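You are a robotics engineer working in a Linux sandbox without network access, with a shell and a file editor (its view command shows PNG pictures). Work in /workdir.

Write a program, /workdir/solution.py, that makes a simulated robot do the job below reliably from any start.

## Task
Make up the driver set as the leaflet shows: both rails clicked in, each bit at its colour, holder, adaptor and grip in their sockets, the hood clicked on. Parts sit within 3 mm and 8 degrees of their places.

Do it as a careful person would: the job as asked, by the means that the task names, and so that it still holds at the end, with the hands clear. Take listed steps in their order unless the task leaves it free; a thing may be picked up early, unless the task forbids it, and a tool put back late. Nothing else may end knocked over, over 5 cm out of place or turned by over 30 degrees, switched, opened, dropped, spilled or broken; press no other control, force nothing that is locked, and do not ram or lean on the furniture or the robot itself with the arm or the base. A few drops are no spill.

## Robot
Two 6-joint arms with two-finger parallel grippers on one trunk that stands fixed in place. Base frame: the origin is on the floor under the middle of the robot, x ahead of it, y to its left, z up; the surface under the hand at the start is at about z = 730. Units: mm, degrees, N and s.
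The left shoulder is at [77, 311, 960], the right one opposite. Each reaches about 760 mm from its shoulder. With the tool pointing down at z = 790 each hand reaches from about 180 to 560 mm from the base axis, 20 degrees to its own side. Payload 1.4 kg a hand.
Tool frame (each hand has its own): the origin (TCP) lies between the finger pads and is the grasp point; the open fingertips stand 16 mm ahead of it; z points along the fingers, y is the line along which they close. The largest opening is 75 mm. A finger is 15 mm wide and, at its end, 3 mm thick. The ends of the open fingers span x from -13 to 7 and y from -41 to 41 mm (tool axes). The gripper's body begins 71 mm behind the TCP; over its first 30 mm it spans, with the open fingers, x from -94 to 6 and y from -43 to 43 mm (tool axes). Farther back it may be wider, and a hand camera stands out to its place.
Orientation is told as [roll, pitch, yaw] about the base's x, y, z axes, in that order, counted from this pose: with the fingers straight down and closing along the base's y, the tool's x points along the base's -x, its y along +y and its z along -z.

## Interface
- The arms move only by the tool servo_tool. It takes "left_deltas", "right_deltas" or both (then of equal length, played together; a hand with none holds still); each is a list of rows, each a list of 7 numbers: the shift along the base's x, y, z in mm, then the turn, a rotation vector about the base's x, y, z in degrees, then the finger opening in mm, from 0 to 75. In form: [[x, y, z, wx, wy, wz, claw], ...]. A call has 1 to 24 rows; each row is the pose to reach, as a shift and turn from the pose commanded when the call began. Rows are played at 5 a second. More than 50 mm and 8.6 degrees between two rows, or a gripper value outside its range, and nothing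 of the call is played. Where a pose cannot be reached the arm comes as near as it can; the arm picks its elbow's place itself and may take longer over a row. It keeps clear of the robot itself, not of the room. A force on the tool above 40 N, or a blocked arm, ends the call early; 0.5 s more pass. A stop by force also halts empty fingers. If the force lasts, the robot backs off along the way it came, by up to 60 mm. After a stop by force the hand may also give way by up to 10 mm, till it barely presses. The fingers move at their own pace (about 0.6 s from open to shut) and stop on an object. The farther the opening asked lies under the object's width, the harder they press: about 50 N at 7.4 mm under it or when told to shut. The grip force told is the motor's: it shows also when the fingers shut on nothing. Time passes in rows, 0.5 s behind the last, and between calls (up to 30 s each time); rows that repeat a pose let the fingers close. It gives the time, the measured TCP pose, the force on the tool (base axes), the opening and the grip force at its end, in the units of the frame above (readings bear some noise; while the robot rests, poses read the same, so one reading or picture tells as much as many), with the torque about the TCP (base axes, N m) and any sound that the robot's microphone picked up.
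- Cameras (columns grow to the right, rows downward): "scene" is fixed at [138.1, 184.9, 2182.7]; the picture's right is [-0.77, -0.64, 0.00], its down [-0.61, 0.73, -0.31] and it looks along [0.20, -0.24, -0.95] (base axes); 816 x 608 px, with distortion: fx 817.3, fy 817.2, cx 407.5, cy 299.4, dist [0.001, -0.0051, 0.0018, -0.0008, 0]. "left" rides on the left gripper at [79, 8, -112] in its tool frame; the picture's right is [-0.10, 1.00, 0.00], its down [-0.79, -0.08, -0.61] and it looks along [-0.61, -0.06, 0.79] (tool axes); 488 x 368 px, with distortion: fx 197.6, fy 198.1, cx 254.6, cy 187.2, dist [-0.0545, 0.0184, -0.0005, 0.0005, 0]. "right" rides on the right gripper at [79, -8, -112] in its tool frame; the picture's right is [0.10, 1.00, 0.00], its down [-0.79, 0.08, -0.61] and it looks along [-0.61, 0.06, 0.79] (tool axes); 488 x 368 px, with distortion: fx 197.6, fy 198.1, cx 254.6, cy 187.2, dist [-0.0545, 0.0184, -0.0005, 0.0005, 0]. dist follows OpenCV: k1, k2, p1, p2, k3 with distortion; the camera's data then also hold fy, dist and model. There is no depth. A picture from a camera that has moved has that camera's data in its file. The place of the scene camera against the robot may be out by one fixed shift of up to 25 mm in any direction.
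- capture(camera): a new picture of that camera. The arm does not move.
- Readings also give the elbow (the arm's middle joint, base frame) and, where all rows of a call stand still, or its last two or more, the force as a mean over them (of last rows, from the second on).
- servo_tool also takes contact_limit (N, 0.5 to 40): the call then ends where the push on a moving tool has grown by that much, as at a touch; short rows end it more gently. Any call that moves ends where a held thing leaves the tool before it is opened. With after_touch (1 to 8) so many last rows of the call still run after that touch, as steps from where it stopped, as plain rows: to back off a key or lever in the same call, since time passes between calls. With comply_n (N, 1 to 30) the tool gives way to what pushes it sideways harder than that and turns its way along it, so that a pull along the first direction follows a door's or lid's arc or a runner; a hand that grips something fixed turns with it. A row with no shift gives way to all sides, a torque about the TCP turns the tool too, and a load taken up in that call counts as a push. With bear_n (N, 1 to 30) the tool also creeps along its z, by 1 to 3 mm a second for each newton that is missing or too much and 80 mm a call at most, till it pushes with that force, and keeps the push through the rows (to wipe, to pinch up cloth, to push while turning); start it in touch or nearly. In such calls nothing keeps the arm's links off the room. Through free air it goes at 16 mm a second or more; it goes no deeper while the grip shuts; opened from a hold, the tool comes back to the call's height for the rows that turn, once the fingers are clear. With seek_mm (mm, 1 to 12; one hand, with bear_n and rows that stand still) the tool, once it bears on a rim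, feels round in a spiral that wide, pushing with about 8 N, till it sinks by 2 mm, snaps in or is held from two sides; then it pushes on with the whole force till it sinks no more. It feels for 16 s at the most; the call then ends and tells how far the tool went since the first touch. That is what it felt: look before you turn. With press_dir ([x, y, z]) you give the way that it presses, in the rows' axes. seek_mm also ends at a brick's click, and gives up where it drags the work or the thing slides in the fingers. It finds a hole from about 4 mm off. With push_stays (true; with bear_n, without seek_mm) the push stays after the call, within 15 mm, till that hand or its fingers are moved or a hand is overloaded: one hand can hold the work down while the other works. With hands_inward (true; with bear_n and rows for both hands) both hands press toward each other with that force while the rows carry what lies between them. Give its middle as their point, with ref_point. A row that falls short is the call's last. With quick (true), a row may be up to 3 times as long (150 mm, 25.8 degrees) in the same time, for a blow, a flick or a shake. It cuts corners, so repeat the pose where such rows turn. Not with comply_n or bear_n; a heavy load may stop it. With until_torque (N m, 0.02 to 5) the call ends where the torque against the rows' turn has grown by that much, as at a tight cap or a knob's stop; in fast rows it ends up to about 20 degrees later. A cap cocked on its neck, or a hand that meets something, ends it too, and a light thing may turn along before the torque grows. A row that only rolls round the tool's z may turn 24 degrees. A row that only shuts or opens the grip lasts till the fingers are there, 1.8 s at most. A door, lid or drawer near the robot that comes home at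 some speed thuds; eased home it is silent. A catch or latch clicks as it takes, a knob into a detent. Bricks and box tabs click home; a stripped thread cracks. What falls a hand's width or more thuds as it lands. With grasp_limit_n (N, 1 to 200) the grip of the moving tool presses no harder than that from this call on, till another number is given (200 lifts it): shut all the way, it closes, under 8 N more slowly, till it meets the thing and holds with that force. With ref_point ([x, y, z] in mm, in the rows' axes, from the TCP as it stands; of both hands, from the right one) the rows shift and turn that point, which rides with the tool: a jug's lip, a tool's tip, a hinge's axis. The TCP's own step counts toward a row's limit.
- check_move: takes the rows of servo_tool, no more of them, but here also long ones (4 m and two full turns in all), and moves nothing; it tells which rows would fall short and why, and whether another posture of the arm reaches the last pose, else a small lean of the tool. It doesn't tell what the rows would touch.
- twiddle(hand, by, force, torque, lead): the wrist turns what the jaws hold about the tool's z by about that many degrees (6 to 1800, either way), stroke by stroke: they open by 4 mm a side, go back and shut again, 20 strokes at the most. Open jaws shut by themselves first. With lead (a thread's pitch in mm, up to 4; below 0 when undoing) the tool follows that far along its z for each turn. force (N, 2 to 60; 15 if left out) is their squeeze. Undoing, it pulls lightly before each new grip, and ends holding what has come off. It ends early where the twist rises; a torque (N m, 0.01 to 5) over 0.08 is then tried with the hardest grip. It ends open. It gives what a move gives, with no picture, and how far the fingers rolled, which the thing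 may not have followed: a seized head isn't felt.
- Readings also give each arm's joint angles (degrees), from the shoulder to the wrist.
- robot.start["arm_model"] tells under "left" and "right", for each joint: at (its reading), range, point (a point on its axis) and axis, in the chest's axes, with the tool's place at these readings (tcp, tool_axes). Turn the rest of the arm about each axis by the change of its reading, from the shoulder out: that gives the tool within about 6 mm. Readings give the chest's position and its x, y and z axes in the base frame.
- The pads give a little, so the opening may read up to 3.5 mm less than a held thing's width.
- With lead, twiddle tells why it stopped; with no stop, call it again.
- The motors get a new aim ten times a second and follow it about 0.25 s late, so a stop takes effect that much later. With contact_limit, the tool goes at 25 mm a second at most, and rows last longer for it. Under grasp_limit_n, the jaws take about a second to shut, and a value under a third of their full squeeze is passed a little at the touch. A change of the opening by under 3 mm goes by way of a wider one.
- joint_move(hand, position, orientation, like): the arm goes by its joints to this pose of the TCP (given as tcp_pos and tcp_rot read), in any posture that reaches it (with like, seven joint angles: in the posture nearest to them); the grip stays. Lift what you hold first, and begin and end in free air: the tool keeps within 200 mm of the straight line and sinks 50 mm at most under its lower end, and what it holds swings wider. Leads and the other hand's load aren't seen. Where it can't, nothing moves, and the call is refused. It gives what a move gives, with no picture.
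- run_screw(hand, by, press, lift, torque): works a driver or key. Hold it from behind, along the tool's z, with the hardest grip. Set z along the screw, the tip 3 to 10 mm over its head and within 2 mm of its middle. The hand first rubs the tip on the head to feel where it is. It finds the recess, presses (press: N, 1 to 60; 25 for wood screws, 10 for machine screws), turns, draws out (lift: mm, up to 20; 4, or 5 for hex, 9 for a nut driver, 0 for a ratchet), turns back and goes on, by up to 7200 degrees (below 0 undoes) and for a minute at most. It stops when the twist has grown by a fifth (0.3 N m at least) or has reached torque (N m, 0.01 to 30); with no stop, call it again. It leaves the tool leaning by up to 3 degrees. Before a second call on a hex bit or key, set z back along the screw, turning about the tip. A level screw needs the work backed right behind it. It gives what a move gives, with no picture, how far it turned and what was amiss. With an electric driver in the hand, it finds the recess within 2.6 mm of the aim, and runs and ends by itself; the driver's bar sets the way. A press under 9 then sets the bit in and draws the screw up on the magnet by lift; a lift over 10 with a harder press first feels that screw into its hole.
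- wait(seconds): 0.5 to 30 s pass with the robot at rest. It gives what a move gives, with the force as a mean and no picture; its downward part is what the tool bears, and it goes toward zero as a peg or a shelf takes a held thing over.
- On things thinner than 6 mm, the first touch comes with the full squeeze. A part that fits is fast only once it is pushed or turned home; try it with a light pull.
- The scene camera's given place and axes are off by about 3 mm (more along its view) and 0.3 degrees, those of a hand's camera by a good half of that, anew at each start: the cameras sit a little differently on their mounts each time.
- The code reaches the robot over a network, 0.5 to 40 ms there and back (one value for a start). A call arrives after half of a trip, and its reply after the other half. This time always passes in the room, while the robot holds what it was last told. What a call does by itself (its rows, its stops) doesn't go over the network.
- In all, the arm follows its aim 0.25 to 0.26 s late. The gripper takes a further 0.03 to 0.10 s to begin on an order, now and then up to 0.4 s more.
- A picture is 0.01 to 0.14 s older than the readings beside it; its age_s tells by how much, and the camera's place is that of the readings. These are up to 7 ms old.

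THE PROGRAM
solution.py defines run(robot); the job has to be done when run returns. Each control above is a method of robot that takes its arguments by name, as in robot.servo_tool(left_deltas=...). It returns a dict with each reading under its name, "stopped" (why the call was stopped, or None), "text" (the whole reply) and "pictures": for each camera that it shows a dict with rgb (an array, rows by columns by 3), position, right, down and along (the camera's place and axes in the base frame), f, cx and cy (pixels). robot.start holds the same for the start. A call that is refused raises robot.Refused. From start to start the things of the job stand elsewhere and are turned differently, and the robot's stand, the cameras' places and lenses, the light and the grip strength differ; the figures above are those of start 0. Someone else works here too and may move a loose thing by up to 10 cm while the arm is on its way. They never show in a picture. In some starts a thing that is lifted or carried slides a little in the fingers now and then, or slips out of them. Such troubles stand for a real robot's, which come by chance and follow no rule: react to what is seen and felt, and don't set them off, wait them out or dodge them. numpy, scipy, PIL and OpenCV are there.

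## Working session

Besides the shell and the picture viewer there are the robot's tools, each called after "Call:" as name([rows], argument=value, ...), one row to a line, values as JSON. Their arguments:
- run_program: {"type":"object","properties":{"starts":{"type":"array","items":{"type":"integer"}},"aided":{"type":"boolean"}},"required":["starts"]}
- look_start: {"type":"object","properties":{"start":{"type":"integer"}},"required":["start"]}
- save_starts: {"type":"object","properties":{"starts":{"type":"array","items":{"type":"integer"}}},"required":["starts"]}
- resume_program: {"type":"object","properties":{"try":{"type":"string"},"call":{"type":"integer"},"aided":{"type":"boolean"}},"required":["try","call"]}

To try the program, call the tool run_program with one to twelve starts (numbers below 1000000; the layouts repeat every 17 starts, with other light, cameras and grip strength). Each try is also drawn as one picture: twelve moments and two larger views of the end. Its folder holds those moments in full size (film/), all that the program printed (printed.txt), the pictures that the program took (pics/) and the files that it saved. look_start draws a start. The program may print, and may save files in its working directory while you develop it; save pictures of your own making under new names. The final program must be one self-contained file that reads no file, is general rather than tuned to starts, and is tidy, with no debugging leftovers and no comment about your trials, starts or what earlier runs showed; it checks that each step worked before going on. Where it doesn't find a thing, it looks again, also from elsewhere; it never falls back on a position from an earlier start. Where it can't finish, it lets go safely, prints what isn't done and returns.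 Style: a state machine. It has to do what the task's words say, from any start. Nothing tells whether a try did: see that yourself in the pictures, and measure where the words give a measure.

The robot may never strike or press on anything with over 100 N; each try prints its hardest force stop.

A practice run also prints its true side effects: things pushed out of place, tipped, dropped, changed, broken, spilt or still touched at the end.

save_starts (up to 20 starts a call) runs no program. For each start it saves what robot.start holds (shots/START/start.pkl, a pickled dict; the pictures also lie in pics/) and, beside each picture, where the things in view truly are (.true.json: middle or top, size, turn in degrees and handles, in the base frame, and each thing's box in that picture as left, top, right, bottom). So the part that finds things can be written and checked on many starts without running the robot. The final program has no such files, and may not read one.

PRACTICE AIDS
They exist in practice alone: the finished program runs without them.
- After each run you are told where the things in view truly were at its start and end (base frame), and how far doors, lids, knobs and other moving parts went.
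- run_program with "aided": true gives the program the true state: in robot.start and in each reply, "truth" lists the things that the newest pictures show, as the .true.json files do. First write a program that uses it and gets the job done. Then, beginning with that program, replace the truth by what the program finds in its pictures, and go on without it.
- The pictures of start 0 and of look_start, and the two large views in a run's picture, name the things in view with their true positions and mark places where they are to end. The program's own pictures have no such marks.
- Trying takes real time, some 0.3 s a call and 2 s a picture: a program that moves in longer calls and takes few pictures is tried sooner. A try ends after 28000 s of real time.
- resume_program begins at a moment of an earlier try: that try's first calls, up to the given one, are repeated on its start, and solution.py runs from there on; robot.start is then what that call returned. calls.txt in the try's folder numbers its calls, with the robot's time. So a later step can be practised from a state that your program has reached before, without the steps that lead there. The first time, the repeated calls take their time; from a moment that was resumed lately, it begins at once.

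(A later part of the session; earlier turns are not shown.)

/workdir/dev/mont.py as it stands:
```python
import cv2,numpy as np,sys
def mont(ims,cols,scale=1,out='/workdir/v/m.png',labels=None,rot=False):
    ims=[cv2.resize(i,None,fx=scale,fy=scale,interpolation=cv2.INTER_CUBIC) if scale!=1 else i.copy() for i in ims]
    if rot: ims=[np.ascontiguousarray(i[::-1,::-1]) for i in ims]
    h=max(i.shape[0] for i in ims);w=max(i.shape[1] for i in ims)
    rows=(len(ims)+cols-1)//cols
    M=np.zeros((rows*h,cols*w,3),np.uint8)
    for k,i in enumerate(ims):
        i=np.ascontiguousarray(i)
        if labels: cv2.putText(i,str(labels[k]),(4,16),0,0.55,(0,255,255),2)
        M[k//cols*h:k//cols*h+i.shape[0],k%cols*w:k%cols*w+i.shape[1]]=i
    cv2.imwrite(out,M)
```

```bash
cd /workdir; python3 -c "
import pickle,numpy as np
np.set_printoptions(precision=2,suppress=True,linewidth=200)
for s in (4,):
    D=pickle.load(open(f'runs/003_start{s}/fric.pkl','rb'))
    for q,qm,j,F,M,t in D[:24]:
        j=np.array(j)[[0,1,3,4,5,6]]; print(j,qm-j,q-j)
"; python3 -c "
import sys;sys.path.insert(0,'/workdir/dev')
from mont import *
import pickle
L=pickle.load(open('/workdir/runs/003_start4/log.pkl','rb'))
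im=lambda k:list(L[k]['pictures'].values())[0]['rgb'][:,:,::-1]
mont([im(k)[:215,90:440] for k in (1,3,4,5)],2,2.5,'/workdir/v/a.png',rot=True)
"
```

```text
[13.2 32.6 84.6 42.9 90.8  1.5] [ 0.01 -0.03  0.08 -0.14 -0.05  0.01] [ 0.14  0.29 -1.06  0.17 -0.01 -0.21]
[13.8 32.6 83.8 43.  90.9  1.6] [-0.03 -0.06  0.1  -0.02 -0.01 -0.03] [ 0.04 -0.21 -0.76  0.57  0.39  0.19]
[14.1 32.5 83.5 43.4 91.1  1.8] [-0.04  0.04 -0.02  0.   -0.01  0.03] [ 0.24 -0.61 -0.96  0.67  0.69  0.49]
[14.6 32.5 83.1 43.9 91.5  2.2] [-0.01  0.02  0.    0.02  0.04  0.04] [ 0.24 -1.11 -1.06  0.67  0.79  0.59]
[15.  32.5 82.4 44.4 91.8  2.6] [ 0.   -0.04 -0.01  0.01 -0.    0.02] [ 0.34 -1.61 -0.86  0.67  0.99  0.69]
[15.6 32.  82.2 44.6 92.3  2.9] [-0.04  0.03  0.    0.05  0.04  0.05] [ 0.24 -1.61 -1.16  0.97  0.99  0.89]
[15.6 31.9 82.2 44.9 92.4  3. ] [-0.03  0.01 -0.04 -0.08  0.05 -0.04] [ 0.34 -1.61 -1.26  0.77  0.99  0.89]
[15.6 31.9 81.5 45.2 92.5  3.1] [-0.02 -0.03  0.07 -0.04  0.   -0.04] [ 0.44 -1.71 -0.66  0.57  0.99  0.89]
[15.7 31.9 81.5 45.3 92.8  3.6] [ 0.05 -0.06  0.05 -0.06  0.01 -0.01] [ 0.44 -1.81 -0.76  0.57  0.79  0.49]
[15.8 31.9 81.5 45.4 92.8  3.6] [-0.   -0.02 -0.06  0.01  0.02  0.04] [ 0.44 -1.91 -0.86  0.57  0.89  0.59]
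[15.9 31.8 81.  45.7 92.9  3.7] [ 0.    0.02  0.04 -0.03 -0.06 -0.07] [ 0.44 -1.91 -0.46  0.37  0.89  0.59]
[15.9 31.7 81.  45.7 93.   3.8] [ 0.05 -0.03 -0.   -0.02  0.   -0.03] [ 0.44 -1.81 -0.46  0.37  0.79  0.49]
[15.7 31.7 81.  45.6 92.9  3.7] [ 0.05 -0.03  0.04  0.03  0.07 -0.03] [ 0.14 -1.31  0.04 -0.03  0.39  0.09]
[15.6 31.7 81.3 45.4 92.8  3.6] [-0.03 -0.01  0.07 -0.04  0.03  0.  ] [-0.26 -0.81  0.24 -0.33 -0.01 -0.31]
[15.1 31.7 81.3 45.2 92.7  3.2] [-0.    0.08 -0.07  0.1   0.1   0.05] [-0.26 -0.31  0.74 -0.63 -0.41 -0.41]
[14.7 31.8 81.8 44.8 92.6  2.7] [ 0.02 -0.04  0.02  0.   -0.02  0.02] [-0.36  0.09  0.74 -0.73 -0.81 -0.41]
[14.1 31.8 82.5 44.  92.1  2.3] [-0.02  0.05 -0.08  0.09 -0.08  0.  ] [-0.26  0.59  0.54 -0.43 -0.81 -0.51]
[13.7 31.8 83.3 43.3 91.7  2. ] [-0.03  0.04 -0.    0.   -0.04 -0.07] [-0.36  1.09  0.24 -0.23 -0.91 -0.71]
[13.2 32.4 83.3 43.3 91.2  1.6] [ 0.05  0.01 -0.01  0.02  0.03  0.03] [-0.36  0.99  0.74 -0.73 -0.91 -0.81]
[13.1 32.4 83.3 43.2 91.1  1.4] [ 0.04 -0.02  0.11 -0.06  0.06  0.04] [-0.36  1.09  0.84 -0.73 -0.91 -0.71]
[13.  32.4 83.4 43.  91.1  1.3] [ 0.01 -0.01  0.08 -0.05  0.01  0.02] [-0.36  1.19  0.84 -0.63 -1.01 -0.71]
[12.8 32.6 83.5 43.  90.8  1.1] [-0.01  0.07 -0.08  0.02  0.03  0.02] [-0.26  1.09  0.84 -0.73 -0.81 -0.61]
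[12.8 32.8 83.5 43.  90.7  1.1] [-0.05 -0.05 -0.02 -0.03  0.01 -0.03] [-0.36  0.99  0.94 -0.83 -0.81 -0.71]
[12.8 32.8 83.5 42.9 90.7  1.1] [-0.05 -0.04 -0.    0.05  0.01 -0.03] [-0.46  1.09  1.04 -0.83 -0.91 -0.81]
```

View /workdir/v/a.png

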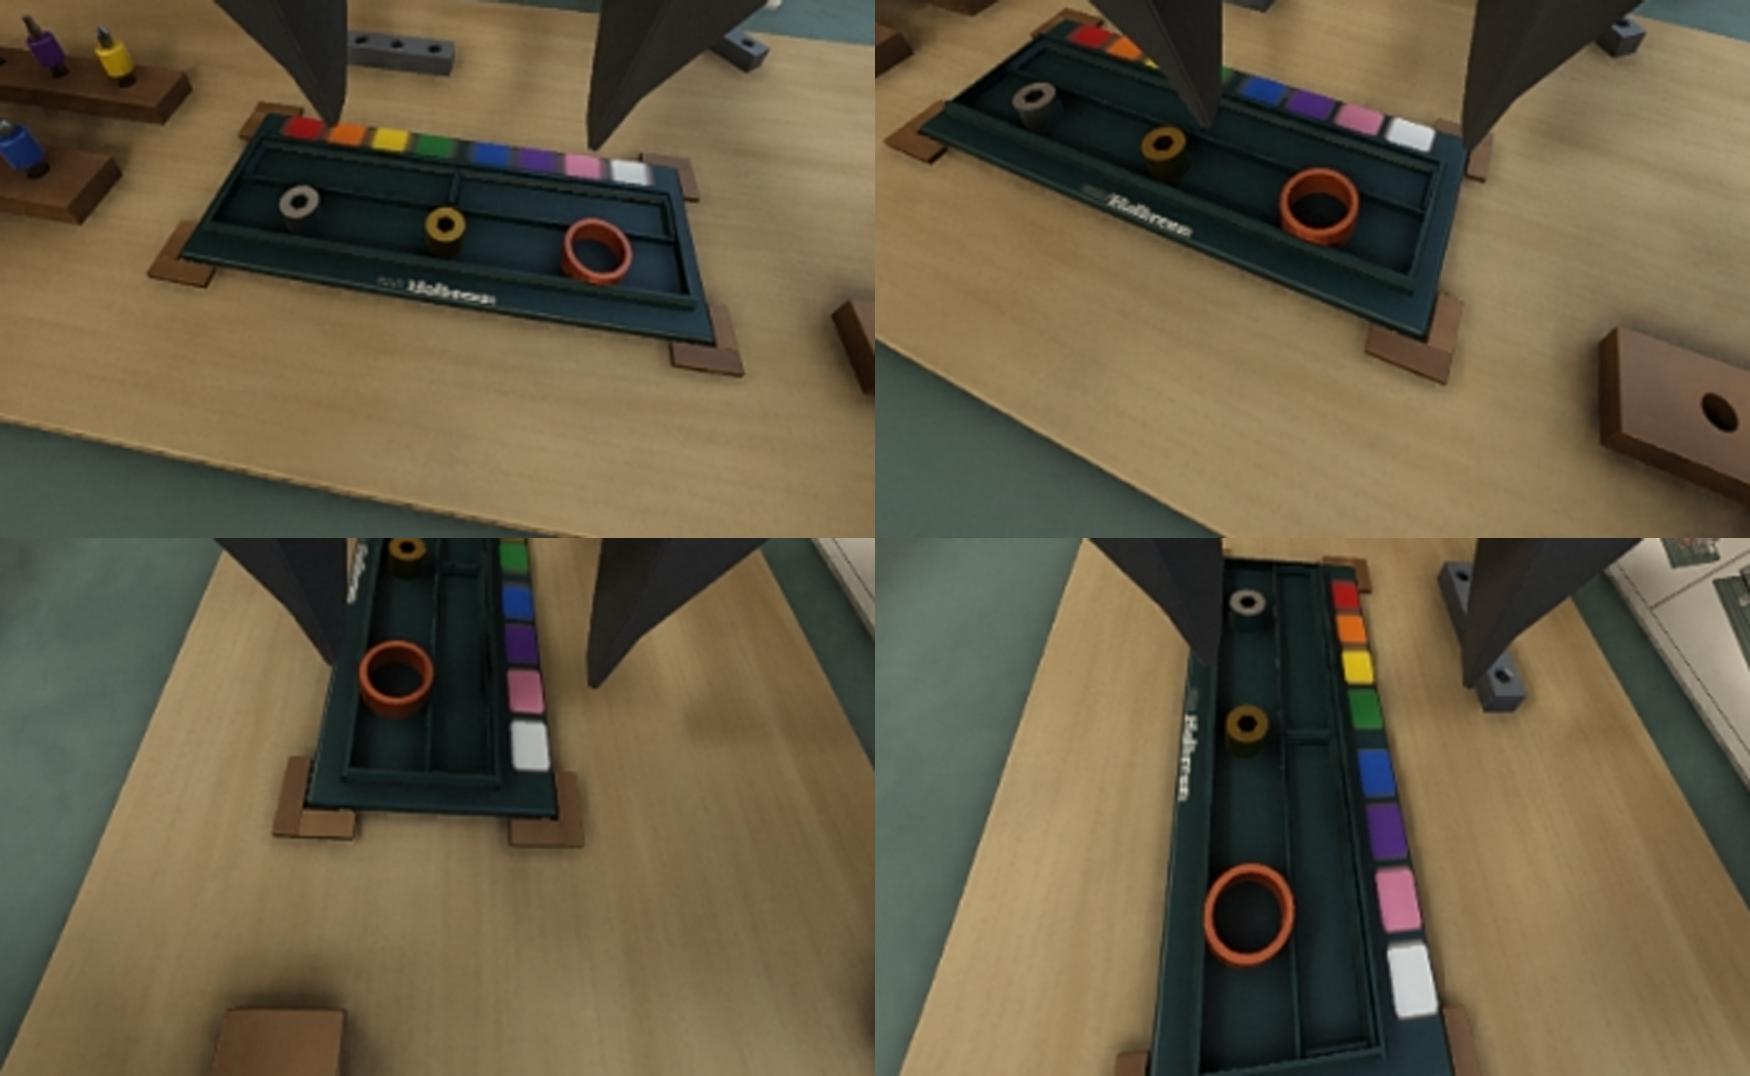

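```bash
cd /workdir; cat > dev/top.py <<'EOF'
import pickle,cv2,numpy as np,json
CASE={0:(520,-130),1:(470,-80),2:(520,-30),3:(470,-130),4:(470,-80),5:(520,-80),6:(470,-130),7:(470,20),8:(470,-80),9:(470,-30),10:(470,-30),11:(470,20),12:(520,20),13:(470,-80),14:(520,-130),15:(470,-130),16:(470,20)}
def proj(p,X):
    R=np.array([p['right'],p['down'],p['along']]);K=np.array([[p['f'],0,p['cx']],[0,p['fy'],p['cy']],[0,0,1]])
    return cv2.projectPoints((X.reshape(-1,3)-p['position'])@R.T,np.zeros(3),np.zeros(3),K,np.array(p['dist']))[0].reshape(X.shape[:-1]+(2,))
def top(p,c,z,xr,yr,s):
    x=c[0]+np.arange(xr[1],xr[0],-1/s);y=c[1]+np.arange(yr[1],yr[0],-1/s)
    X=np.stack(np.broadcast_arrays(x[:,None],y[None,:],float(z)),-1)
    uv=proj(p,X).astype(np.float32)
    return cv2.remap(p['rgb'][:,:,::-1].copy(),uv[...,0],uv[...,1],cv2.INTER_CUBIC)
if __name__=='__main__':
    ims=[]
    for i in (12,10):
        p=pickle.load(open(f'shots/{i}/start.pkl','rb'))['pictures']['scene']
        im=top(p,CASE[i],745,(-130,200),(-430,430),2)
        for x in range(-100,200,20): cv2.line(im,(0,(200-x)*2),(15 if x%100 else 40,(200-x)*2),(0,255,255))
        for y in range(-420,430,20): cv2.line(im,((430-y)*2,0),((430-y)*2,15 if y%100 else 40),(0,255,255))
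        ims.append(im)
    cv2.imwrite('v/a.png',np.vstack(ims))
EOF
python3 dev/top.py
```

```text
(no output)
```

View /workdir/v/a.png

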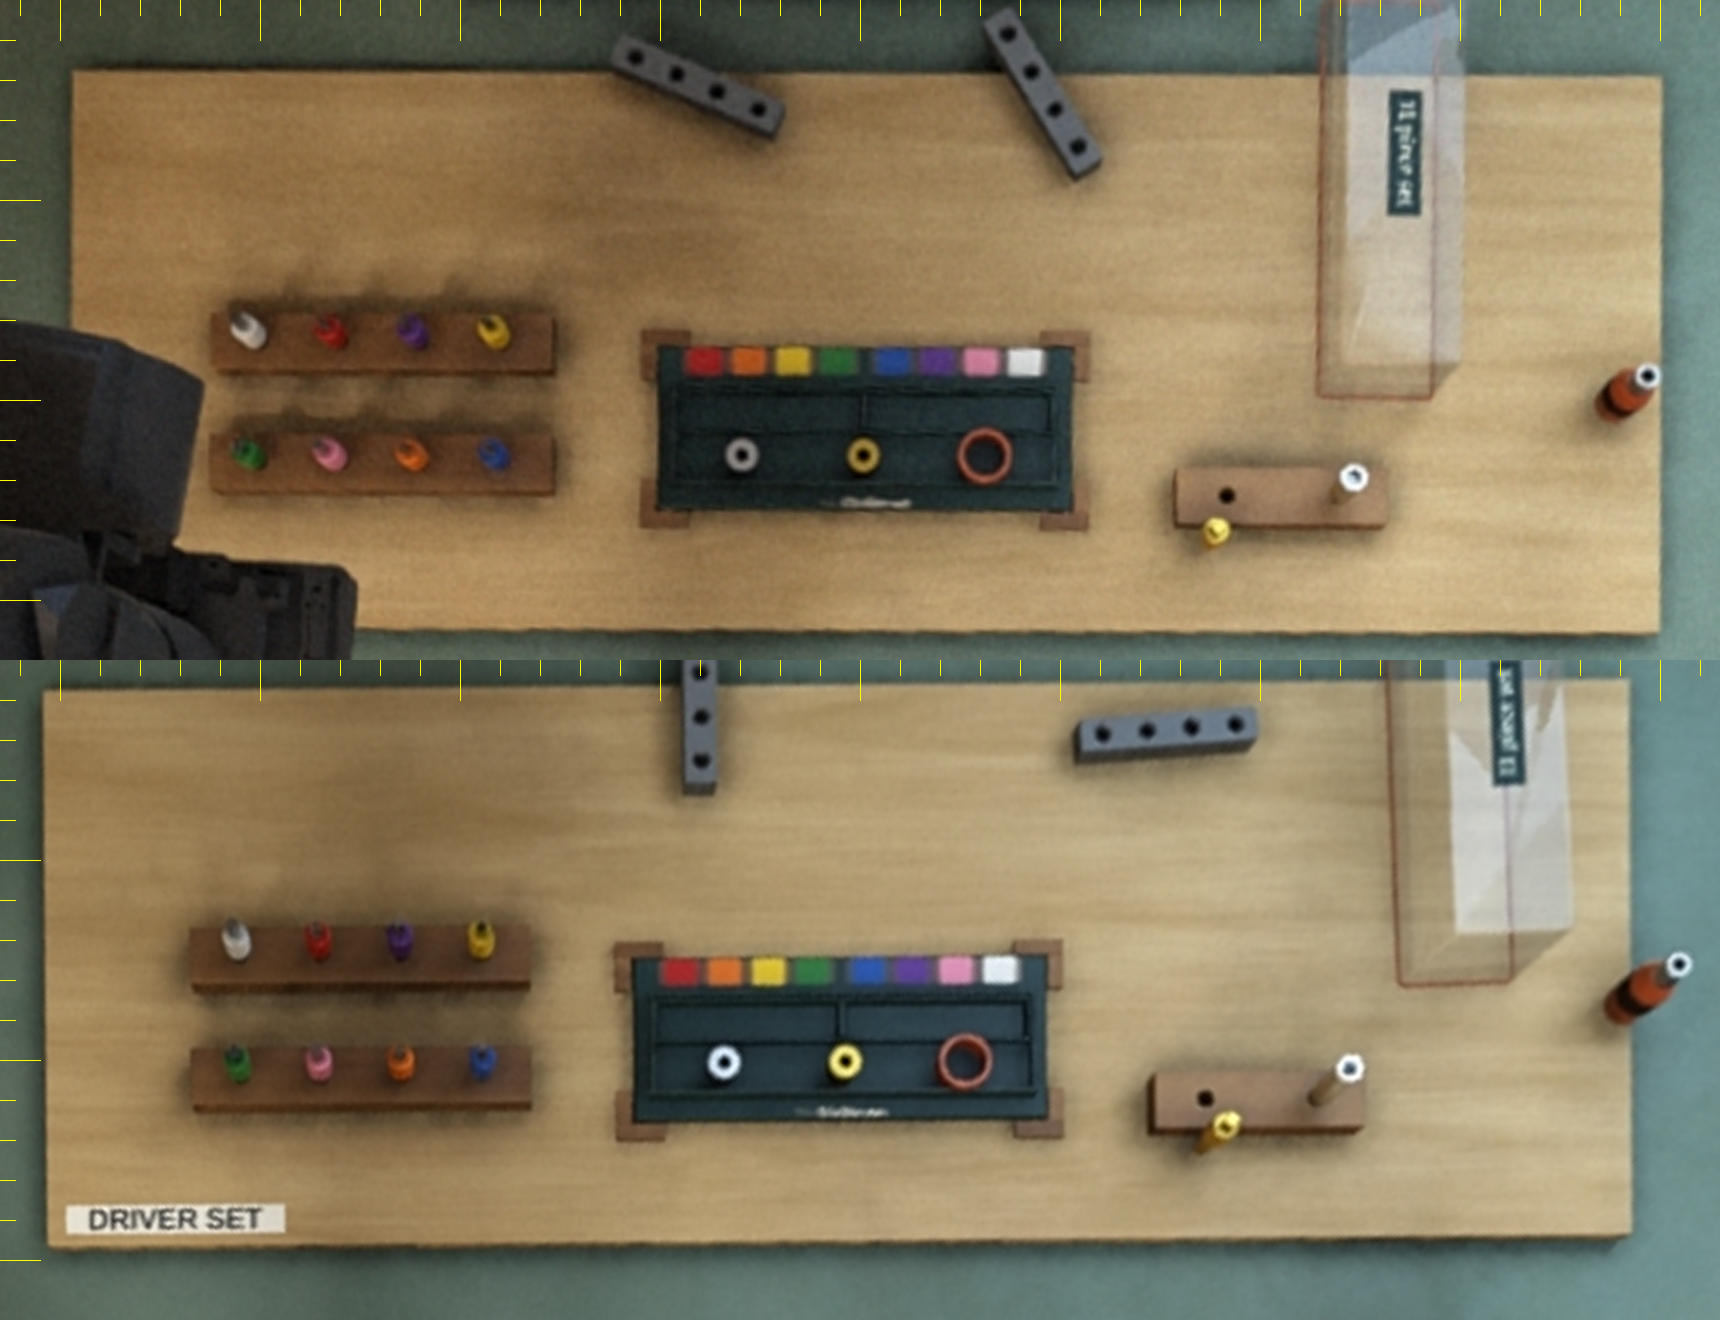

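```bash
cd /workdir; python3 -c "
import sys;sys.path.insert(0,'/workdir/dev')
from mont import *
import pickle
s=pickle.load(open('shots/13/start.pkl','rb'))['pictures']['scene']['rgb'][:,:,::-1]
g=lambda a,gm=0.6:(255*(a/255.)**gm).astype(np.uint8)
A=cv2.resize(g(s[80:260,130:370]),None,fx=3.5,fy=3.5,interpolation=cv2.INTER_CUBIC)
L=pickle.load(open('runs/002_start0/log.pkl','rb'))
im=lambda k:list(L[k]['pictures'].values())[0]['rgb'][::-1,::-1,::-1]
B=cv2.resize(g(im(13)[90:230,140:330]),None,fx=4.5,fy=4.5,interpolation=cv2.INTER_CUBIC)
C=cv2.resize(s[410:580,270:440],None,fx=4,fy=4,interpolation=cv2.INTER_CUBIC)
L=pickle.load(open('runs/003_start4/log.pkl','rb'))
D=cv2.resize(g(im(11)[180:300,170:370],0.8),None,fx=4.3,fy=4.3,interpolation=cv2.INTER_CUBIC)
mont([A,B,C,D],2,1,'v/a.png')
"
```

```text
(no output)
```

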